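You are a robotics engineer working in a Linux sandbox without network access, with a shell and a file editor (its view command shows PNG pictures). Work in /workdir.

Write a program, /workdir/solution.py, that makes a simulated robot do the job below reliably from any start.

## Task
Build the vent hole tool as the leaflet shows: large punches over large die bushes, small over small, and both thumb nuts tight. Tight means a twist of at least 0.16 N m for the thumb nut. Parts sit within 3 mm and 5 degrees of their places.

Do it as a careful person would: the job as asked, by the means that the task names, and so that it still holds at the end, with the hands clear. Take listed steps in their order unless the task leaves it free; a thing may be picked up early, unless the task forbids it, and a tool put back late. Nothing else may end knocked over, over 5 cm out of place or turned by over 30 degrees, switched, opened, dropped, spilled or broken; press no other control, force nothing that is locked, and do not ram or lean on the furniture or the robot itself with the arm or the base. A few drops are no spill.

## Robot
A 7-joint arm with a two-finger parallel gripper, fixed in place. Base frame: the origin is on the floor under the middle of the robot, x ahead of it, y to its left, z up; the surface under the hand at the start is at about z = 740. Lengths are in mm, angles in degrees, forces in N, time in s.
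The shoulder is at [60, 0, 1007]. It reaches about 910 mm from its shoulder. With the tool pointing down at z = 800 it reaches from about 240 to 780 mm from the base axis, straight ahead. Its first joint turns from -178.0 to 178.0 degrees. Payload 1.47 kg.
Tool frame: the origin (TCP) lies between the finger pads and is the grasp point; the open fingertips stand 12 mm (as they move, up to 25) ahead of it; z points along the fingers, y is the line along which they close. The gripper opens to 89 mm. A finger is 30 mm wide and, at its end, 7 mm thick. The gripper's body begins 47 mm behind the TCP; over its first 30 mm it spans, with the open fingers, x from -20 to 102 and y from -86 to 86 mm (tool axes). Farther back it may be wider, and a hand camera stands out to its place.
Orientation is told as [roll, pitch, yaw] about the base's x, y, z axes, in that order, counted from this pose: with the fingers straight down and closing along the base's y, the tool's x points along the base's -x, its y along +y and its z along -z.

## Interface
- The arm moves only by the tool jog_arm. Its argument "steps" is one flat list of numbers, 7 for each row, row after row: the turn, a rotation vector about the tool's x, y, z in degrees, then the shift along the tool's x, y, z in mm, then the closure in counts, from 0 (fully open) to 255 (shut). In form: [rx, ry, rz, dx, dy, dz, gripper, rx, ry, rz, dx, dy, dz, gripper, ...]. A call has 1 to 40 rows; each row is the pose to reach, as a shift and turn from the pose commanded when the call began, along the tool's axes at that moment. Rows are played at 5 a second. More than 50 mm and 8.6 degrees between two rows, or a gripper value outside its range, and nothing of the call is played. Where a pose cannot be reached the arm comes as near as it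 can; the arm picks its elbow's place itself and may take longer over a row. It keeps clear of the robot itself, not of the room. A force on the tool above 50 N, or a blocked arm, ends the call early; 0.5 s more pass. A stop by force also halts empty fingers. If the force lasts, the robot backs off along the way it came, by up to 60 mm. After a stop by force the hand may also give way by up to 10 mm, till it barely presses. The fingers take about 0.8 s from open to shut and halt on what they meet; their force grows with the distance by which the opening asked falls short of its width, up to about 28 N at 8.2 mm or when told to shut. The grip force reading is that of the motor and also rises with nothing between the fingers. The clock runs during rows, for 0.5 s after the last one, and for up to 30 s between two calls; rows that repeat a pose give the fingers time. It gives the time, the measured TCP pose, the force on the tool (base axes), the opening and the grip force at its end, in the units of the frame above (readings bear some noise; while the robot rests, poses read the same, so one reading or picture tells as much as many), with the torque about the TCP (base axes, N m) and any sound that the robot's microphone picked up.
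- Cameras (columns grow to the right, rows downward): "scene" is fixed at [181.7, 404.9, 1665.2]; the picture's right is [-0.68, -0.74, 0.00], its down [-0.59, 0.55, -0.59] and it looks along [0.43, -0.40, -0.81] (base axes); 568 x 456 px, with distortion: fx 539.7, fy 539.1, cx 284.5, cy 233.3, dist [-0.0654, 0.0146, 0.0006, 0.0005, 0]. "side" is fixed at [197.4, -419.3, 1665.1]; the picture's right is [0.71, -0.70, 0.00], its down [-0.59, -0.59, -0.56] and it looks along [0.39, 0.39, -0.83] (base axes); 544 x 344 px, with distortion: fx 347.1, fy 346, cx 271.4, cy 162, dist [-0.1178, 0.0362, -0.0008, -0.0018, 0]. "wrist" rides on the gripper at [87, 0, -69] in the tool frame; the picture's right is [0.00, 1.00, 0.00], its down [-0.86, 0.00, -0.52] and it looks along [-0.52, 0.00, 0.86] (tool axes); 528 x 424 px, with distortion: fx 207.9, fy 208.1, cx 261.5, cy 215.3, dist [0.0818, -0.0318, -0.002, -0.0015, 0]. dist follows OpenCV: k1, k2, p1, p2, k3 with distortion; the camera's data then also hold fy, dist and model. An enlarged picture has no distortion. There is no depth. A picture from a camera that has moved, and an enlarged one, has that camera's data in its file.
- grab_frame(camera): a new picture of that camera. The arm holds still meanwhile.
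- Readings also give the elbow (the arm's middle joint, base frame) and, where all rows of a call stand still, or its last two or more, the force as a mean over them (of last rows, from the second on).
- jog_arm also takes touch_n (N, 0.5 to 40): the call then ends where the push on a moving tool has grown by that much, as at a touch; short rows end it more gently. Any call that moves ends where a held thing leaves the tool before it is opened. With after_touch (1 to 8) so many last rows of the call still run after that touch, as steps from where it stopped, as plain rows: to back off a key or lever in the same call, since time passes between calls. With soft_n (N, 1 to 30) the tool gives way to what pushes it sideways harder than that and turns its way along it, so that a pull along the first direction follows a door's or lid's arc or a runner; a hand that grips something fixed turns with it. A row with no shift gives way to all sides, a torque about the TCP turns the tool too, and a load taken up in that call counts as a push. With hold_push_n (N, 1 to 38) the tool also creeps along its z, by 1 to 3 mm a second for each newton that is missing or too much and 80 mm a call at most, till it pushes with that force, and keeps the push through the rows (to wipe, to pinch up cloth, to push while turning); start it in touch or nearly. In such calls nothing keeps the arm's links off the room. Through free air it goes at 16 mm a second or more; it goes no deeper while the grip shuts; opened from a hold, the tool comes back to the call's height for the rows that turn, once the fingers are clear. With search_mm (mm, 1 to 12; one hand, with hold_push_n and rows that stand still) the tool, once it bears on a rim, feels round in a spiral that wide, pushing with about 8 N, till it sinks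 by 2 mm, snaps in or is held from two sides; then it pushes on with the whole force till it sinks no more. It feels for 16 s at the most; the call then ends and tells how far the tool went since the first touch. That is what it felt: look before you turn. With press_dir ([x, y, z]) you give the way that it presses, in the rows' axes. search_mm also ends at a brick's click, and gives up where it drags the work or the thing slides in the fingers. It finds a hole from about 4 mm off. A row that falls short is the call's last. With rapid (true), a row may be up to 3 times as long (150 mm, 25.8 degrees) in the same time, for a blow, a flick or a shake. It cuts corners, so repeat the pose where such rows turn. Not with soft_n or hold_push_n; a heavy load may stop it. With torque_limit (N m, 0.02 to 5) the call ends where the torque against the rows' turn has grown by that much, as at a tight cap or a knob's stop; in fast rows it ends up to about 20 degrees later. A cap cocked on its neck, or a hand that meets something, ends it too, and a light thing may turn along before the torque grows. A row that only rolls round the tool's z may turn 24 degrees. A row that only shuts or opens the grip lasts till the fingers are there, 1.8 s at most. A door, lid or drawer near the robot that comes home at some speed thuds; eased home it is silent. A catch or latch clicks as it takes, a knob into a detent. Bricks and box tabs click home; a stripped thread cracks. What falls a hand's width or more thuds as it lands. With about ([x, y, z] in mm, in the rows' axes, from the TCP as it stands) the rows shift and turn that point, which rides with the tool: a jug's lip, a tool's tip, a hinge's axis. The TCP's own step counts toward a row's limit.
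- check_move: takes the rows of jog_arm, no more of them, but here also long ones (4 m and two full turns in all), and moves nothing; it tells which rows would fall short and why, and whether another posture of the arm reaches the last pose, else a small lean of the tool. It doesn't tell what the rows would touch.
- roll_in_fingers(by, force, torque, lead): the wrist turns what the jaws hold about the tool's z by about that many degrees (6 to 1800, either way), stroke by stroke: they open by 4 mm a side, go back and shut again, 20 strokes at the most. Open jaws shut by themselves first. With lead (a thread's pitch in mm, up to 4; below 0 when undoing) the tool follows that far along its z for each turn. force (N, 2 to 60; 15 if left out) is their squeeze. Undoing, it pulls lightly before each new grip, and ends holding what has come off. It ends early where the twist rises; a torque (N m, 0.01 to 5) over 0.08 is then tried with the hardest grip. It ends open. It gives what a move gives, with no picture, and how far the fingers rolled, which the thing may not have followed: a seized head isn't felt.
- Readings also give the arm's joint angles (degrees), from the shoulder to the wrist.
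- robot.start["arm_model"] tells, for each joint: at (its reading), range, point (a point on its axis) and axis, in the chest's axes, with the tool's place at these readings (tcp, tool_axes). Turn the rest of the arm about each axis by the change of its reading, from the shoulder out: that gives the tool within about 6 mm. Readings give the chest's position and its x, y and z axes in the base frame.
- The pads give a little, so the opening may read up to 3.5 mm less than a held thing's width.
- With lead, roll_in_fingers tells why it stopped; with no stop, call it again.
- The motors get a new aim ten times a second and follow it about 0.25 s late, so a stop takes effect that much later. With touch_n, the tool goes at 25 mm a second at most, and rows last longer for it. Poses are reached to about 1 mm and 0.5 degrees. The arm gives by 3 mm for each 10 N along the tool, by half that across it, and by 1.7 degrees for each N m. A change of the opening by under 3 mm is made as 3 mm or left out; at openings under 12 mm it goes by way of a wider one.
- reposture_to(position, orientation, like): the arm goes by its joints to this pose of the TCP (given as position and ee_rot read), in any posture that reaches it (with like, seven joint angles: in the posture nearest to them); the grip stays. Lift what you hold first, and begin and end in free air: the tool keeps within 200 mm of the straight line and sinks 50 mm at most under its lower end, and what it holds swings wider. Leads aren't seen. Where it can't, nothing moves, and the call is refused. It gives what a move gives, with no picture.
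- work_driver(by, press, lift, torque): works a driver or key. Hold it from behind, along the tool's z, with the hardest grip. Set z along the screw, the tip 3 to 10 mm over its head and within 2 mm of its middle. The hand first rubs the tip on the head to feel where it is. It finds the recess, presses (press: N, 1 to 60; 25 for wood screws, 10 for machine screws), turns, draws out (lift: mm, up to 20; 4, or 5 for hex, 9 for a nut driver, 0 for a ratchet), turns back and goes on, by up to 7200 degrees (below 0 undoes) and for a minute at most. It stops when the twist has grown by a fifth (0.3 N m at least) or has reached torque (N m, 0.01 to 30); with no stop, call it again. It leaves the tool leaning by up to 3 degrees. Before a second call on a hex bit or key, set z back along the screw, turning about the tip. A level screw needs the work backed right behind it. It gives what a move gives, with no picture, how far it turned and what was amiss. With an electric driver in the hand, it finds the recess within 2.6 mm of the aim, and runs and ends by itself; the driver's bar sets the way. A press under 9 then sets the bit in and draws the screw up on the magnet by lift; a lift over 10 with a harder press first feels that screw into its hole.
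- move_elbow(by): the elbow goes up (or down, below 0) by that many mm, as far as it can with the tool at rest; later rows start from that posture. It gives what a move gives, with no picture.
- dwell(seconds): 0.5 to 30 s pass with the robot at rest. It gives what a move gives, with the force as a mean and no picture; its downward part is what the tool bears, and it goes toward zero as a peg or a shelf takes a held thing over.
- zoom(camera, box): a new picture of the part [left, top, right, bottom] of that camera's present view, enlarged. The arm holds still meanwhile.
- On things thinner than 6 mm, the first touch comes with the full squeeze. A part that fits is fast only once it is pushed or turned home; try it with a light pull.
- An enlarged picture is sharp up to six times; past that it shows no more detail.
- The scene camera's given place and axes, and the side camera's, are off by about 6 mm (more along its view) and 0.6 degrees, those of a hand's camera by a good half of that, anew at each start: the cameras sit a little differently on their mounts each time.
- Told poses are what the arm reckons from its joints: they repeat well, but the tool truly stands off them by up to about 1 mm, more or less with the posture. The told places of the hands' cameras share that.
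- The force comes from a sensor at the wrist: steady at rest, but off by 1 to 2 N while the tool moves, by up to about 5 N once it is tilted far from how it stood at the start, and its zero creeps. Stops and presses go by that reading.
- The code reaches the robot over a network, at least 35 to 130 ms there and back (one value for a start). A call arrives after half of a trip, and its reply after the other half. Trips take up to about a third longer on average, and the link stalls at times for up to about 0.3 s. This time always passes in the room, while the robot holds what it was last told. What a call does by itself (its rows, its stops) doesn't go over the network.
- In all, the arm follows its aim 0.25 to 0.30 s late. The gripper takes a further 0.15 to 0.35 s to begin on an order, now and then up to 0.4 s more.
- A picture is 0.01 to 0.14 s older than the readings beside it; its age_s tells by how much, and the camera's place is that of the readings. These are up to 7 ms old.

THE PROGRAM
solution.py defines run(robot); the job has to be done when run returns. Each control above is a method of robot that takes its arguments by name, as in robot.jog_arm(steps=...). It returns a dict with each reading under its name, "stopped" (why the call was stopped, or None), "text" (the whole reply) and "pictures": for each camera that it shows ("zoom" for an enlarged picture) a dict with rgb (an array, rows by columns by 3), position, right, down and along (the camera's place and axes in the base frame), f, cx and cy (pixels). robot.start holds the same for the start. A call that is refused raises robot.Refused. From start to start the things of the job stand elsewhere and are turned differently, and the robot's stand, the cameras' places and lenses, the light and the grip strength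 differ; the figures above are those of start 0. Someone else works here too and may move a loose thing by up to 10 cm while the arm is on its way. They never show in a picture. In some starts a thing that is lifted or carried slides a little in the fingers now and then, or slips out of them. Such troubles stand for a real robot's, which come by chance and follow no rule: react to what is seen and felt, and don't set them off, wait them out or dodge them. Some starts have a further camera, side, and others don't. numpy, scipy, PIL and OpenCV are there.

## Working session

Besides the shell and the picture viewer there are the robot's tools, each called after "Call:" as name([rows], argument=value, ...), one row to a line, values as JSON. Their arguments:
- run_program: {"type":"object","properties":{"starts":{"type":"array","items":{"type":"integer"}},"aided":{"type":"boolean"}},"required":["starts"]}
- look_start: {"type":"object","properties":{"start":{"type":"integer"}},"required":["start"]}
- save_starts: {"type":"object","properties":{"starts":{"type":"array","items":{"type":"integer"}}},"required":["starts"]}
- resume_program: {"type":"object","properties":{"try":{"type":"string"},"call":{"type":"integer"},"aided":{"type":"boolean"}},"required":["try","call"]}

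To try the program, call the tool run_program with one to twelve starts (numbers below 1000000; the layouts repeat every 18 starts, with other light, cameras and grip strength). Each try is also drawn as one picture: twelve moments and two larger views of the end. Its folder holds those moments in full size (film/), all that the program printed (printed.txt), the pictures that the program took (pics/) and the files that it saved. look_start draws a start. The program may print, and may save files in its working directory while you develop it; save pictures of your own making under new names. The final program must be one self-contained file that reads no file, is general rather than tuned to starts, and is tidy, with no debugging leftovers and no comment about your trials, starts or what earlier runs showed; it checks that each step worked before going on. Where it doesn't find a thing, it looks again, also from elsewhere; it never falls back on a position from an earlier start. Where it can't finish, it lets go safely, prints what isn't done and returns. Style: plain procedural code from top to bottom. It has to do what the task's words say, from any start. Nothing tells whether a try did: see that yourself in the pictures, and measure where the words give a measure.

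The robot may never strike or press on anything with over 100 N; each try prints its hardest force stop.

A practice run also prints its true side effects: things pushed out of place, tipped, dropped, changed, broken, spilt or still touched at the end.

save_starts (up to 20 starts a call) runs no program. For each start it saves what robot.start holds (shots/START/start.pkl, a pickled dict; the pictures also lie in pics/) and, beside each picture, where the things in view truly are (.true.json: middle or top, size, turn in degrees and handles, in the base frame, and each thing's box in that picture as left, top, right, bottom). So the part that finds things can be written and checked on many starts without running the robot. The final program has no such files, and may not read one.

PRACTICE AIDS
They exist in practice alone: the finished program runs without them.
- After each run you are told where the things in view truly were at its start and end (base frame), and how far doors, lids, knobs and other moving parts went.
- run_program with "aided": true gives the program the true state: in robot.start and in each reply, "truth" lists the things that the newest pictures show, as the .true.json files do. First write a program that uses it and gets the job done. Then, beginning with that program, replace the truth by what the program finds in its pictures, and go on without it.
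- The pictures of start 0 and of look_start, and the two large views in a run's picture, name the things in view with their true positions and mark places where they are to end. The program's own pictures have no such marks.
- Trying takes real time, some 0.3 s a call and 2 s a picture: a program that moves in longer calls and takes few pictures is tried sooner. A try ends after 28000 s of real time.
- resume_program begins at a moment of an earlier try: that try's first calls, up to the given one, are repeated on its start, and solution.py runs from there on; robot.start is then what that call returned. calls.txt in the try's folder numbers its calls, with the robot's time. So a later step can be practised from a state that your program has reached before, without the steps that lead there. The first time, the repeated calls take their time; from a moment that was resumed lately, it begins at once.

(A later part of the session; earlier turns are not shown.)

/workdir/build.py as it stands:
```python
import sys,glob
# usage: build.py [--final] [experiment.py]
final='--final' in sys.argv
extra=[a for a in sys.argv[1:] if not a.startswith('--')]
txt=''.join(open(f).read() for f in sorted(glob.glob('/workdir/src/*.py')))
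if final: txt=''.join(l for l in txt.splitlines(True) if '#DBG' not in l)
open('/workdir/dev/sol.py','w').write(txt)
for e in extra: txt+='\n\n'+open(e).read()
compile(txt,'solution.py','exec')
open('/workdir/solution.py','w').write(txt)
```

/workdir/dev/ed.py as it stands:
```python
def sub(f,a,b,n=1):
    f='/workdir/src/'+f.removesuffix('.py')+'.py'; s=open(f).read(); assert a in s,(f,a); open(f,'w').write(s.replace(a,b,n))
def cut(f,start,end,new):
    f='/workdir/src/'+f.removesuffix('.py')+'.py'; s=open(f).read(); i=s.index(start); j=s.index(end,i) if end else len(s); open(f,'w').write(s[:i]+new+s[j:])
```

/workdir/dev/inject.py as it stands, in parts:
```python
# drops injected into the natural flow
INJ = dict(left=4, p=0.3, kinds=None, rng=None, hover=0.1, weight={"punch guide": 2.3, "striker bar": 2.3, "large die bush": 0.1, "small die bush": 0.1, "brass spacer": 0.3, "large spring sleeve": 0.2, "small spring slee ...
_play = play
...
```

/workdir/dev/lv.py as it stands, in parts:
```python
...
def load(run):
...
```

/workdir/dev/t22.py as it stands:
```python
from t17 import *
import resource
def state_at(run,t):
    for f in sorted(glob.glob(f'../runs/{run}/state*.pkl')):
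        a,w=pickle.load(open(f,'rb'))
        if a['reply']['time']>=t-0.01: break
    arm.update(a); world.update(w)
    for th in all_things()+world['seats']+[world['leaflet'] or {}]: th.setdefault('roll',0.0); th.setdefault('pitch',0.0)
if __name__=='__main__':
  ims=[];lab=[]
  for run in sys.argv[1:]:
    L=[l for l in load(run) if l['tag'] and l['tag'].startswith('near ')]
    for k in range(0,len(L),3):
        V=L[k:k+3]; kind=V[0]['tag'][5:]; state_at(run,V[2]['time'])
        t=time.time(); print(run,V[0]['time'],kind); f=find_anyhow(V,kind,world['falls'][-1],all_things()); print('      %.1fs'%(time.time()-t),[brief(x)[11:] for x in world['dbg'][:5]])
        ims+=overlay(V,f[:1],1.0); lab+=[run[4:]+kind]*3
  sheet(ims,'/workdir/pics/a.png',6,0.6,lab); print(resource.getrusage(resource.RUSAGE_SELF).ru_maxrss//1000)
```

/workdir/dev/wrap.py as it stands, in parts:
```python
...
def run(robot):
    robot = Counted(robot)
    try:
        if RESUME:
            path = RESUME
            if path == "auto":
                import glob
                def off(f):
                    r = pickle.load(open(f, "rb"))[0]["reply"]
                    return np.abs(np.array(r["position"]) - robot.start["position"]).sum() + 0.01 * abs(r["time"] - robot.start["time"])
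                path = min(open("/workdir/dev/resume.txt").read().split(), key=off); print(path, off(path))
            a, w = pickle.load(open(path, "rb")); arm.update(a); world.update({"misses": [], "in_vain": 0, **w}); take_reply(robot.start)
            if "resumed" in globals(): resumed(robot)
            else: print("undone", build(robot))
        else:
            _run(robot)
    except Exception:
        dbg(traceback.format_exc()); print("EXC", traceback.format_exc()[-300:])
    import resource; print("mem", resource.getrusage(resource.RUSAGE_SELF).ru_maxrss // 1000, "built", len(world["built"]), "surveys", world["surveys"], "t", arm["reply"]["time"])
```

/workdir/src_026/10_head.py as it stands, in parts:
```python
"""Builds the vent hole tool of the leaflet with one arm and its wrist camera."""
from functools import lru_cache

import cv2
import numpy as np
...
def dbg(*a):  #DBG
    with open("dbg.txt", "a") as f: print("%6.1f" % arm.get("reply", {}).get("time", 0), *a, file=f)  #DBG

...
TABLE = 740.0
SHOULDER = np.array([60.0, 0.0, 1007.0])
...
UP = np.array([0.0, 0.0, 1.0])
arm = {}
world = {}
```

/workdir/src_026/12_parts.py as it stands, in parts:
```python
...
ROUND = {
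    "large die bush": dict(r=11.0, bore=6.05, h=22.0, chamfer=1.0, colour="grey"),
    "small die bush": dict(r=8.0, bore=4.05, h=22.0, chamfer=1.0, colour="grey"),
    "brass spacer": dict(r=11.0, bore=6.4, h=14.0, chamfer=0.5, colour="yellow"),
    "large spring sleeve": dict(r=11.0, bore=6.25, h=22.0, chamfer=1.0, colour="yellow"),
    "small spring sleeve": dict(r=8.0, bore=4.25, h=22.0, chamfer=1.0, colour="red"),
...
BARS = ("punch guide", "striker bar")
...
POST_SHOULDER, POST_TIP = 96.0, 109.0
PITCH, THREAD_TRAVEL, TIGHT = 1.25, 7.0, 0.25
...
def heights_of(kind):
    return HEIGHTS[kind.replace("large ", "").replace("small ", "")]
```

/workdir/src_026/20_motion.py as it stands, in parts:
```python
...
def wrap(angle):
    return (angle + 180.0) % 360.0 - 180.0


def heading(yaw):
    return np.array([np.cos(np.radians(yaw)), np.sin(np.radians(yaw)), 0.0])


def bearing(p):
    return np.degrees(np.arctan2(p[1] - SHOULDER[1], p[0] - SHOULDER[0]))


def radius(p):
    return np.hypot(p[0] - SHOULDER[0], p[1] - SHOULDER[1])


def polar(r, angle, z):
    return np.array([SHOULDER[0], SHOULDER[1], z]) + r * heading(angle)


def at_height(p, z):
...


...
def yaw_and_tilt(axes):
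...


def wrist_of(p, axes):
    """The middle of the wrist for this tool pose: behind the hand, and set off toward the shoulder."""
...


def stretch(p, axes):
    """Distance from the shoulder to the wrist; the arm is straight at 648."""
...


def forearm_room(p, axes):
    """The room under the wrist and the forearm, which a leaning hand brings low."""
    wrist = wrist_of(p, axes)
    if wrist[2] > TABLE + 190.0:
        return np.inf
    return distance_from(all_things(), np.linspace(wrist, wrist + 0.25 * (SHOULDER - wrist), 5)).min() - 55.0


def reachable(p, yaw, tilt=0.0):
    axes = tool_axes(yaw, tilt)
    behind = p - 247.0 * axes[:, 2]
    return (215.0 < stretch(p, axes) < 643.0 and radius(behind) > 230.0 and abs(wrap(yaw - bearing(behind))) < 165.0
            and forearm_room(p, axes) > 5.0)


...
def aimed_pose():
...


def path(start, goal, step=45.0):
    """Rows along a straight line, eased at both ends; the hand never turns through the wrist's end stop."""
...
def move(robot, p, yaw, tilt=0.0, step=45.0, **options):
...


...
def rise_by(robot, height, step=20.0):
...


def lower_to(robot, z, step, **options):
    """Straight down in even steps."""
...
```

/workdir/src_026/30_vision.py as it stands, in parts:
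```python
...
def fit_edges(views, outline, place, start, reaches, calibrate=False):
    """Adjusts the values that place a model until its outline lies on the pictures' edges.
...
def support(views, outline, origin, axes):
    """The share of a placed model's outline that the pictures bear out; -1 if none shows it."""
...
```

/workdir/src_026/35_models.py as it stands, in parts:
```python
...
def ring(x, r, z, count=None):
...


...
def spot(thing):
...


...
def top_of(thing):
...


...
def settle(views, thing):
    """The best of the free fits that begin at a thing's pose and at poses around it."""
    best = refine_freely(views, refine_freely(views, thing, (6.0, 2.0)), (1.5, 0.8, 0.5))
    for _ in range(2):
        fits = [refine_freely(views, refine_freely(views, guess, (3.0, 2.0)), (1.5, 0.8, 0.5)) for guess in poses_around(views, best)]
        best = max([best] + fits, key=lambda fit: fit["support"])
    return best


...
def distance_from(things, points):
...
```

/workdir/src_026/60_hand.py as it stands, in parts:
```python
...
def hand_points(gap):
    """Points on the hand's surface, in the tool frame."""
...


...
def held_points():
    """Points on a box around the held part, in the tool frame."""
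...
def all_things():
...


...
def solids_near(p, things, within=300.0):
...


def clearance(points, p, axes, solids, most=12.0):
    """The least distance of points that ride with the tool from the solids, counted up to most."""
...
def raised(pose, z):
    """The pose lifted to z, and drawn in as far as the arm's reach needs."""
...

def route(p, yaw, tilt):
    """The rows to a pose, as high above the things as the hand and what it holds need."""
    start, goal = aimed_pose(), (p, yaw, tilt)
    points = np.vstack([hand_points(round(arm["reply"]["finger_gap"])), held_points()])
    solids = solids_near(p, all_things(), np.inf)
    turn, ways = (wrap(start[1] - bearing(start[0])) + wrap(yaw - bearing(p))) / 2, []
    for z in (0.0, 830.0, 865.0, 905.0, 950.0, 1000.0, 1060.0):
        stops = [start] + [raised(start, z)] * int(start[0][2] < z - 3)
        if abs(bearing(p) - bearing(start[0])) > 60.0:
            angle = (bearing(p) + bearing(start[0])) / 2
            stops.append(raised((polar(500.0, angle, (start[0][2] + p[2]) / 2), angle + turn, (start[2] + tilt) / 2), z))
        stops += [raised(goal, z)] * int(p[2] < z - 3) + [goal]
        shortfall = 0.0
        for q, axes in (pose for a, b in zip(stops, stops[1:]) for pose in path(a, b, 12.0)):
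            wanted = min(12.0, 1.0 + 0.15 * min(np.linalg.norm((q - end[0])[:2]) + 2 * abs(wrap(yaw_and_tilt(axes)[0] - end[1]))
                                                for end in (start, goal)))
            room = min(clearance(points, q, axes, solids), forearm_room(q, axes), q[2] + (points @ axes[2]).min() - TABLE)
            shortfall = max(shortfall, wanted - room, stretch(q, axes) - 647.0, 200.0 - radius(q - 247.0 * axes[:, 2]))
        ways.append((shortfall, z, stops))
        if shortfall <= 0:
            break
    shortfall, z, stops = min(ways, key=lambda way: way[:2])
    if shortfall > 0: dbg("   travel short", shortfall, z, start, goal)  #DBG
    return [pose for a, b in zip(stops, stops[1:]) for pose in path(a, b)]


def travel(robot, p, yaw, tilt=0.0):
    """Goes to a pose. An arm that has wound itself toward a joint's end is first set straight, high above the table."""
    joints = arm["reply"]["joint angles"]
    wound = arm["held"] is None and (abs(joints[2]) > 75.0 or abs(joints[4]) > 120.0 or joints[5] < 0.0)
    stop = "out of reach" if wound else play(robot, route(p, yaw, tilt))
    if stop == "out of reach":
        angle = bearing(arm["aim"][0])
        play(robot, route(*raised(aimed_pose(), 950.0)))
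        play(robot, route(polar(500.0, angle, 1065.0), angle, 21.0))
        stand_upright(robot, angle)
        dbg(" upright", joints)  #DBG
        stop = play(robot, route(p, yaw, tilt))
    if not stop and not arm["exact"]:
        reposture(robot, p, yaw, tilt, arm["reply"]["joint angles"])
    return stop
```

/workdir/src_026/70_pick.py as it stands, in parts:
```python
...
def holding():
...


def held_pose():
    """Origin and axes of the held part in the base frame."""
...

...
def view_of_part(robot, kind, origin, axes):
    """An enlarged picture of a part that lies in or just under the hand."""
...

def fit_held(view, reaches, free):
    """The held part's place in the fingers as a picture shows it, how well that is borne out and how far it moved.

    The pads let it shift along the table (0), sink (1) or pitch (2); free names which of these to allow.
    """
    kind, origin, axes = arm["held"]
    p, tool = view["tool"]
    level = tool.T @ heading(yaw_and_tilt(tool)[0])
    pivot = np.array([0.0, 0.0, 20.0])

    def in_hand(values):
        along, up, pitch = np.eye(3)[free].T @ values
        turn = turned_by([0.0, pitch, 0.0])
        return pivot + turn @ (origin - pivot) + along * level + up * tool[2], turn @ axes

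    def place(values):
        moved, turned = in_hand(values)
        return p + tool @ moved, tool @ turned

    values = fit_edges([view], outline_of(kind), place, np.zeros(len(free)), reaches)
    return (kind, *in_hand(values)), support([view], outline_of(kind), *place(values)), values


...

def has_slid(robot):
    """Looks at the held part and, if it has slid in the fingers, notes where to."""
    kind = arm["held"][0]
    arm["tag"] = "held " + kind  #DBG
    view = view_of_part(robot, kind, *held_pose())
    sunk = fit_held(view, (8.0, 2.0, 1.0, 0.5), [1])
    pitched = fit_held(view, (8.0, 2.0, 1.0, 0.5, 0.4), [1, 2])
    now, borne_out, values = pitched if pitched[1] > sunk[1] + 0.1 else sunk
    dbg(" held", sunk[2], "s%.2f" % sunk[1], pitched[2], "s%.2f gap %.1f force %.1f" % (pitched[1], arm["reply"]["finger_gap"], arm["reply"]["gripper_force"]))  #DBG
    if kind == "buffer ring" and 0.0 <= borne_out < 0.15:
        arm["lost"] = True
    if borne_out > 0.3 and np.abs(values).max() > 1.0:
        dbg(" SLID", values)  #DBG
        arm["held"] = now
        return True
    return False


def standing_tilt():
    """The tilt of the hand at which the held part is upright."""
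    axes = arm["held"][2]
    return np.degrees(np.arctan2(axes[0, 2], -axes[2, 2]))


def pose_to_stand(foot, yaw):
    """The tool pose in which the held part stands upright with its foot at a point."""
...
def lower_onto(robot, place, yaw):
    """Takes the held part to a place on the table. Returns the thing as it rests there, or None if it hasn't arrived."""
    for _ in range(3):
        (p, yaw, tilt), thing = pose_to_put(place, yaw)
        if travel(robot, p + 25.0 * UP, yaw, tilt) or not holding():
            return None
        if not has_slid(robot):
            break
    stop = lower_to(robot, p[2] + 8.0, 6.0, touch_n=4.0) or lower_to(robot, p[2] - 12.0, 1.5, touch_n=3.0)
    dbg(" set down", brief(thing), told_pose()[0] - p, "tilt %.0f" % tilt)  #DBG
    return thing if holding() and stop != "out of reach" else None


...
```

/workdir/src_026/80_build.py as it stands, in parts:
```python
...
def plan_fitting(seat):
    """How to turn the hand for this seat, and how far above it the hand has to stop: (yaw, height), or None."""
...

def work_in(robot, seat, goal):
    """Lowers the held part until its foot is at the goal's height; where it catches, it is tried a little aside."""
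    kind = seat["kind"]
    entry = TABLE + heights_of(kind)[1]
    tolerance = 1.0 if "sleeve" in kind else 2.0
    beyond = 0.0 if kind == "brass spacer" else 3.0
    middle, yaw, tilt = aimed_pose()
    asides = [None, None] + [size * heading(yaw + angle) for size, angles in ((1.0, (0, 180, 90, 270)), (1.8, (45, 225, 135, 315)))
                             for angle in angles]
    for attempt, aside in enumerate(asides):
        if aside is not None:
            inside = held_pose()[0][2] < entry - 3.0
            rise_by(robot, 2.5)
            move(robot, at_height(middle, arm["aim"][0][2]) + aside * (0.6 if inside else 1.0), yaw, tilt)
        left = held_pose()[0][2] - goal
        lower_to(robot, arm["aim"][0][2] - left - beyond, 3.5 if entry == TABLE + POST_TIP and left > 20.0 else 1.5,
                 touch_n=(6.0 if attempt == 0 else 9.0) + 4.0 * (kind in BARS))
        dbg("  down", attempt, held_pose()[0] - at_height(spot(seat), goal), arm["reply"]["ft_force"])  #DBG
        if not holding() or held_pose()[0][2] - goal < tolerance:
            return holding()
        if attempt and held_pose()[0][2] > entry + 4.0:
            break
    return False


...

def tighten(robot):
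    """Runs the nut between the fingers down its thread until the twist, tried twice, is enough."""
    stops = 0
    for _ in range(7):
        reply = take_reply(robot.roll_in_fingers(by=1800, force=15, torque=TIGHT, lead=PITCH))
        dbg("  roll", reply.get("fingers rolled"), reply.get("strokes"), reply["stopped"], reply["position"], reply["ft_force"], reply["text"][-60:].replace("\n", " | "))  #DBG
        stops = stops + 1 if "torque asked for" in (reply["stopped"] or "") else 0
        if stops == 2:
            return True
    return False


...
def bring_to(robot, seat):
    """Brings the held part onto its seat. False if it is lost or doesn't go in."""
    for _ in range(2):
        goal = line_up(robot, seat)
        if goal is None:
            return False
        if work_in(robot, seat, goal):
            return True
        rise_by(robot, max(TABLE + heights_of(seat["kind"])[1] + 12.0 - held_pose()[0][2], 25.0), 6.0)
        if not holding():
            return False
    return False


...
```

```bash
cd /workdir; cat > /tmp/p.py <<'EOF'
import sys; sys.path.insert(0,'/workdir/dev')
from ed import *
cut('20_motion','def forearm_room','def reachable','''def forearm_room(p, axes):
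    """The room around the forearm and the wrist's long hinge, which a leaning hand brings low."""
    wrist = wrist_of(p, axes)
    hinge = wrist + np.outer([-60.0, 0.0, 60.0], np.cross(axes[:, 2], wrist - p) / 76.0)
    if hinge[:, 2].min() > TABLE + 190.0:
        return np.inf
    return distance_from(all_things(), np.linspace(hinge, hinge + 0.25 * (SHOULDER - wrist), 5)).min() - 55.0


''')
cut('60_hand','def route','def travel','''def lack_of_room(stops, points, solids):
    """By how much a way through these poses comes too near to something, or leaves the arm's reach."""
    lack = 0.0
    for p, axes in (pose for a, b in zip(stops, stops[1:]) for pose in path(a, b, 12.0)):
        yaw = yaw_and_tilt(axes)[0]
        to_end = min(np.linalg.norm((p - end[0])[:2]) + 2 * abs(wrap(yaw - end[1])) for end in (stops[0], stops[-1]))
        room = min(clearance(points, p, axes, solids), forearm_room(p, axes), p[2] + (points @ axes[2]).min() - TABLE)
        lack = max(lack, min(12.0, 1.0 + 0.15 * to_end) - room, stretch(p, axes) - 647.0,
                   200.0 - radius(p - 247.0 * axes[:, 2]))
    return lack


def route(p, yaw, tilt):
    """The rows to a pose, as high above the things as the hand and its load need; if need be, round by mid-reach."""
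    start, goal = aimed_pose(), (p, yaw, tilt)
    points = np.vstack([hand_points(round(arm["reply"]["finger_gap"])), held_points()])
    solids = solids_near(p, all_things(), np.inf)
    angle = (bearing(p) + bearing(start[0])) / 2
    turn = (wrap(start[1] - bearing(start[0])) + wrap(yaw - bearing(p))) / 2
    halfway = polar(500.0, angle, (start[0][2] + p[2]) / 2), angle + turn, (start[2] + tilt) / 2
    ways, far = [], abs(bearing(p) - bearing(start[0])) > 60.0
    for between, z in product(([], [halfway])[int(far):], (0.0, 830.0, 865.0, 905.0, 950.0, 1000.0, 1060.0)):
        lifted = [start] * int(start[0][2] < z - 3) + between + [goal] * int(p[2] < z - 3)
        stops = [start] + [raised(pose, z) for pose in lifted] + [goal]
        ways.append((lack_of_room(stops, points, solids), stops))
        if ways[-1][0] <= (1.0 if z > 1000.0 else 0.0) or min(way[0] for way in ways) < 1.0 and z > 1000.0:
            break
    stops = min(ways, key=lambda way: way[0])[1]
    if min(w[0] for w in ways) > 0: dbg("   travel short", min(w[0] for w in ways), len(ways), start, goal)  #DBG
    return [pose for a, b in zip(stops, stops[1:]) for pose in path(a, b)]


''')
sub('60_hand','''        if ways[-1][0] <= (1.0 if z > 1000.0 else 0.0) or min(way[0] for way in ways) < 1.0 and z > 1000.0:
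''','''        if min(way[0] for way in ways) <= (2.0 if z > 1000.0 else 0.0):
''')
sub('10_head','from functools import lru_cache\n','from functools import lru_cache\nfrom itertools import product\n')

sub('70_pick','def fit_held(view, reaches, free):','def fit_held(view, reaches, free, pitched=0.0):')
sub('70_pick','''np.zeros(len(free)), reaches)''','''np.array([0.0, 0.0, pitched])[free], reaches)''')
cut('70_pick','def has_slid','def standing_tilt','''def view_of_held(robot):
    arm["tag"] = "held " + arm["held"][0]  #DBG
    return view_of_part(robot, arm["held"][0], *held_pose())


def has_slid(view):
    """Whether a picture shows that the held part has slid or swung in the fingers; if so, notes where to."""
    kind, reaches = arm["held"][0], (8.0, 2.0, 1.0, 0.5, 0.4)
    sunk, pitched = fit_held(view, reaches, [1]), fit_held(view, reaches, [1, 2])
    best = pitched if pitched[1] > sunk[1] + 0.1 else sunk
    dbg(" held", sunk[2], "s%.2f" % sunk[1], pitched[2], "s%.2f gap %.1f force %.1f" % (pitched[1], arm["reply"]["finger_gap"], arm["reply"]["gripper_force"]))  #DBG
    if best[1] < 0.35 and kind in ROUND:
        swung = max((fit_held(view, reaches, [1, 2], angle) for angle in np.arange(-48.0, 49.0, 12.0)), key=lambda fit: fit[1])
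        dbg(" swung", swung[2], "s%.2f" % swung[1])  #DBG
        best = swung if swung[1] > best[1] + 0.15 else best
    now, borne_out, values = best
    if kind == "buffer ring" and 0.0 <= borne_out < 0.15:
        arm["lost"] = True
    if borne_out > 0.3 and np.abs(values).max() > 1.0:
        dbg(" SLID", values)  #DBG
        arm["held"] = now
        return True
    return False


''')
sub('70_pick','if not has_slid(robot):','if not has_slid(view_of_held(robot)):')

cut('80_build','def work_in','def tighten','''def work_in(robot, seat, goal, aside):
    """Lowers the held part until its foot is at the goal's height; where it catches, it is tried so far to each side."""
    kind = seat["kind"]
    entry = TABLE + heights_of(kind)[1]
    tolerance = 1.0 if "sleeve" in kind else 2.0
    beyond = 0.0 if kind == "brass spacer" else 3.0
    middle, yaw, tilt = aimed_pose()
    for attempt, angle in enumerate([None, None] + [0.0, 180.0, 90.0, 270.0] * (aside > 0)):
        if angle is not None:
            shift = aside * heading(yaw + angle) * (0.6 if held_pose()[0][2] < entry - 3.0 else 1.0)
            rise_by(robot, 2.5)
            move(robot, at_height(middle, arm["aim"][0][2]) + shift, yaw, tilt)
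        left = held_pose()[0][2] - goal
        lower_to(robot, arm["aim"][0][2] - left - beyond, 3.5 if entry == TABLE + POST_TIP and left > 20.0 else 1.5,
                 touch_n=(6.0 if attempt == 0 else 9.0) + 4.0 * (kind in BARS))
        dbg("  down", attempt, held_pose()[0] - at_height(spot(seat), goal), arm["reply"]["ft_force"])  #DBG
        if not holding() or held_pose()[0][2] - goal < tolerance:
            return holding()
        if attempt and held_pose()[0][2] > entry + 4.0:
            break
    return False


def pocket_offset(view, seat):
    """How far a bush's pocket shows off its place; the held bush, seen by the same camera, shows off by as much."""
    out, mouth = heading(aimed_pose()[1]), at_height(spot(seat), top_of(world["base"])[2])
    points, tangents = ring(0.0, ROUND[seat["kind"]]["r"] + 0.1, 0.0, 80)
    far_rim = points[points @ out > 0], tangents[points @ out > 0]
    offset = out * fit_edges([view], lambda eye: far_rim, lambda v: (mouth + v[0] * out, np.eye(3)), [0.0], (2.0, 1.0, 0.5))
    return offset * (support([view], lambda eye: far_rim, mouth + offset, np.eye(3)) > 0.5)


def line_up(robot, seat):
    """Brings the held part to just over where it enters. Returns the height that its foot can reach, or None."""
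    entry = at_height(spot(seat), TABLE + heights_of(seat["kind"])[1])
    for _ in range(3):
        plan = plan_fitting(seat)
        if plan is None: dbg("  no fitting plan", standing_tilt())  #DBG
        if plan is None or travel(robot, *pose_to_stand(entry + 12.0 * UP, plan[0])) or not holding():
            return None
        view = view_of_held(robot)
        if not has_slid(view) and holding():
            if seat["kind"].endswith("bush"):
                entry = entry + pocket_offset(view, seat)
                dbg("  pocket", entry - spot(seat))  #DBG
            move(robot, *pose_to_stand(entry + 3.0 * UP, plan[0]), 3.0, touch_n=5.0)
            dbg("  lined up", held_pose()[0] - entry, "yaw %.0f" % wrap(plan[0] - seat["yaw"]), plan[1], "j3 %.0f" % arm["reply"]["joint angles"][2])  #DBG
            return seat["z"] + plan[1] + THREAD_TRAVEL * (seat["kind"] == "thumb nut")
    return None


''')
sub('80_build','''    for _ in range(2):
        goal = line_up(robot, seat)''','''    for aside in (0.0, 1.0, 1.8):
        goal = line_up(robot, seat)''')
sub('80_build','if work_in(robot, seat, goal):','if work_in(robot, seat, goal, aside):')
EOF
python3 /tmp/p.py; python3 build.py dev/wrap.py; cd dev; cat > t36.py <<'EOF'
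from t22 import *
L=load('026_start59')
for t in (143.5,183.1):
    state_at('026_start59',t); v=min(L,key=lambda l:abs(l['time']-t)); arm['held']=v['held']; arm['aim']=v['tool']
    print(has_slid(v), standing_tilt(), pocket_offset(v,world['seats'][1]))
EOF
python3 t36.py
```

```text
     held [0.08] s0.66 [0.02 0.8 ] s0.67 gap 28.3 force 0.1
False -0.10000015230859392 [ 0.47 -0.82  0.  ]
     held [-9.66] s0.12 [-11.32   8.68] s0.23 gap 28.3 force 0.1
     swung [  1.25 -31.75] s0.47
     SLID [  1.25 -31.75]
True 31.653774215788946 [ 0. -0.  0.]
```

```bash
cd /workdir; sed -i 's/mouth + offset, np.eye(3)) > 0.5)/mouth + offset, np.eye(3)) > 0.3)/' src/80_build.py; python3 build.py dev/wrap.py; (cd dev; python3 t36.py | tail -1); python3 - <<'EOF'
import pickle,json,glob
for s in range(18):
    d=pickle.load(open(f'shots/{s}/start.pkl','rb'))
    t=json.load(open(glob.glob(f'shots/{s}/pics/*scene*.true.json')[0])); t=t if isinstance(t,list) else t.get('things',t)
    print(s,d['chest position'],d['arm_model']['point'][0],[x['centre'][2] for x in t if 'bush' in x['name']][:1],round(d['pictures']['wrist']['f'],1),list(d['pictures']))
EOF
sed -i 's/left=4, p=0.3/left=3, p=0.25/' dev/inject.py; grep -n "INJ = " dev/inject.py
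```

```text
True 31.653774215788946 [ 0.52 -0.89  0.  ]
0 [-0.0, -0.0, 1007.0] [60.0, 0.0, 0.0] [751.0] 207.9 ['scene', 'wrist', 'side']
1 [0.1, -0.1, 1007.2] [60.0, 0.0, 0.0] [751.0] 207.9 ['scene', 'wrist', 'side']
2 [0.1, 0.0, 1006.8] [60.0, 0.0, 0.0] [751.0] 207.9 ['scene', 'wrist', 'side']
3 [0.0, -0.0, 1007.1] [60.0, 0.0, 0.0] [751.0] 207.9 ['scene', 'wrist', 'side']
4 [-0.2, -0.1, 1007.0] [60.0, 0.0, 0.0] [751.0] 207.9 ['scene', 'wrist', 'side']
5 [-0.1, -0.1, 1007.0] [60.0, 0.0, 0.0] [751.0] 207.9 ['scene', 'wrist', 'side']
6 [0.0, -0.1, 1007.0] [60.0, 0.0, 0.0] [751.0] 207.9 ['scene', 'wrist', 'side']
7 [0.2, -0.1, 1006.9] [60.0, 0.0, 0.0] [751.0] 207.9 ['scene', 'wrist', 'side']
8 [-0.1, -0.0, 1007.0] [60.0, 0.0, 0.0] [751.0] 207.9 ['scene', 'wrist', 'side']
9 [-0.0, 0.1, 1007.1] [60.0, 0.0, 0.0] [751.0] 207.9 ['scene', 'wrist', 'side']
10 [-0.1, 0.0, 1007.0] [60.0, 0.0, 0.0] [751.0] 207.9 ['scene', 'wrist', 'side']
11 [0.1, 0.1, 1007.0] [60.0, 0.0, 0.0] [751.0] 207.9 ['scene', 'wrist', 'side']
12 [0.1, -0.1, 1007.0] [60.0, 0.0, 0.0] [751.0] 207.9 ['scene', 'wrist', 'side']
13 [-0.0, -0.1, 1006.8] [60.0, 0.0, 0.0] [751.0] 207.9 ['scene', 'wrist', 'side']
14 [-0.0, -0.1, 1006.9] [60.0, 0.0, 0.0] [751.0] 207.9 ['scene', 'wrist', 'side']
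15 [0.1, -0.0, 1007.0] [60.0, 0.0, 0.0] [751.0] 207.9 ['scene', 'wrist', 'side']
16 [-0.1, -0.0, 1007.0] [60.0, 0.0, 0.0] [751.0] 207.9 ['scene', 'wrist', 'side']
17 [-0.0, 0.0, 1007.0] [60.0, 0.0, 0.0] [751.0] 207.9 ['scene', 'wrist', 'side']
2:INJ = dict(left=3, p=0.25, kinds=None, rng=None, hover=0.1, weight={"punch guide": 2.3, "striker bar": 2.3, "large die bush": 0.1, "small die bush": 0.1, "brass spacer": 0.3, "large spring sleeve": 0.2, "small spring sleeve": 0.2, "large punch": 0.4, "small punch": 0.4})
```

```bash
cd /workdir; sed -i '2s/.*/INJ = dict(left=5, p=0.2, kinds=None, rng=None, hover=0.08, weight={"punch guide": 1.8, "striker bar": 1.8, "large die bush": 0.5, "small die bush": 0.5, "thumb nut": 1.5, "buffer ring": 1.3})/' dev/inject.py; python3 build.py dev/wrap.py dev/inject.py
```

```text
(no output)
```

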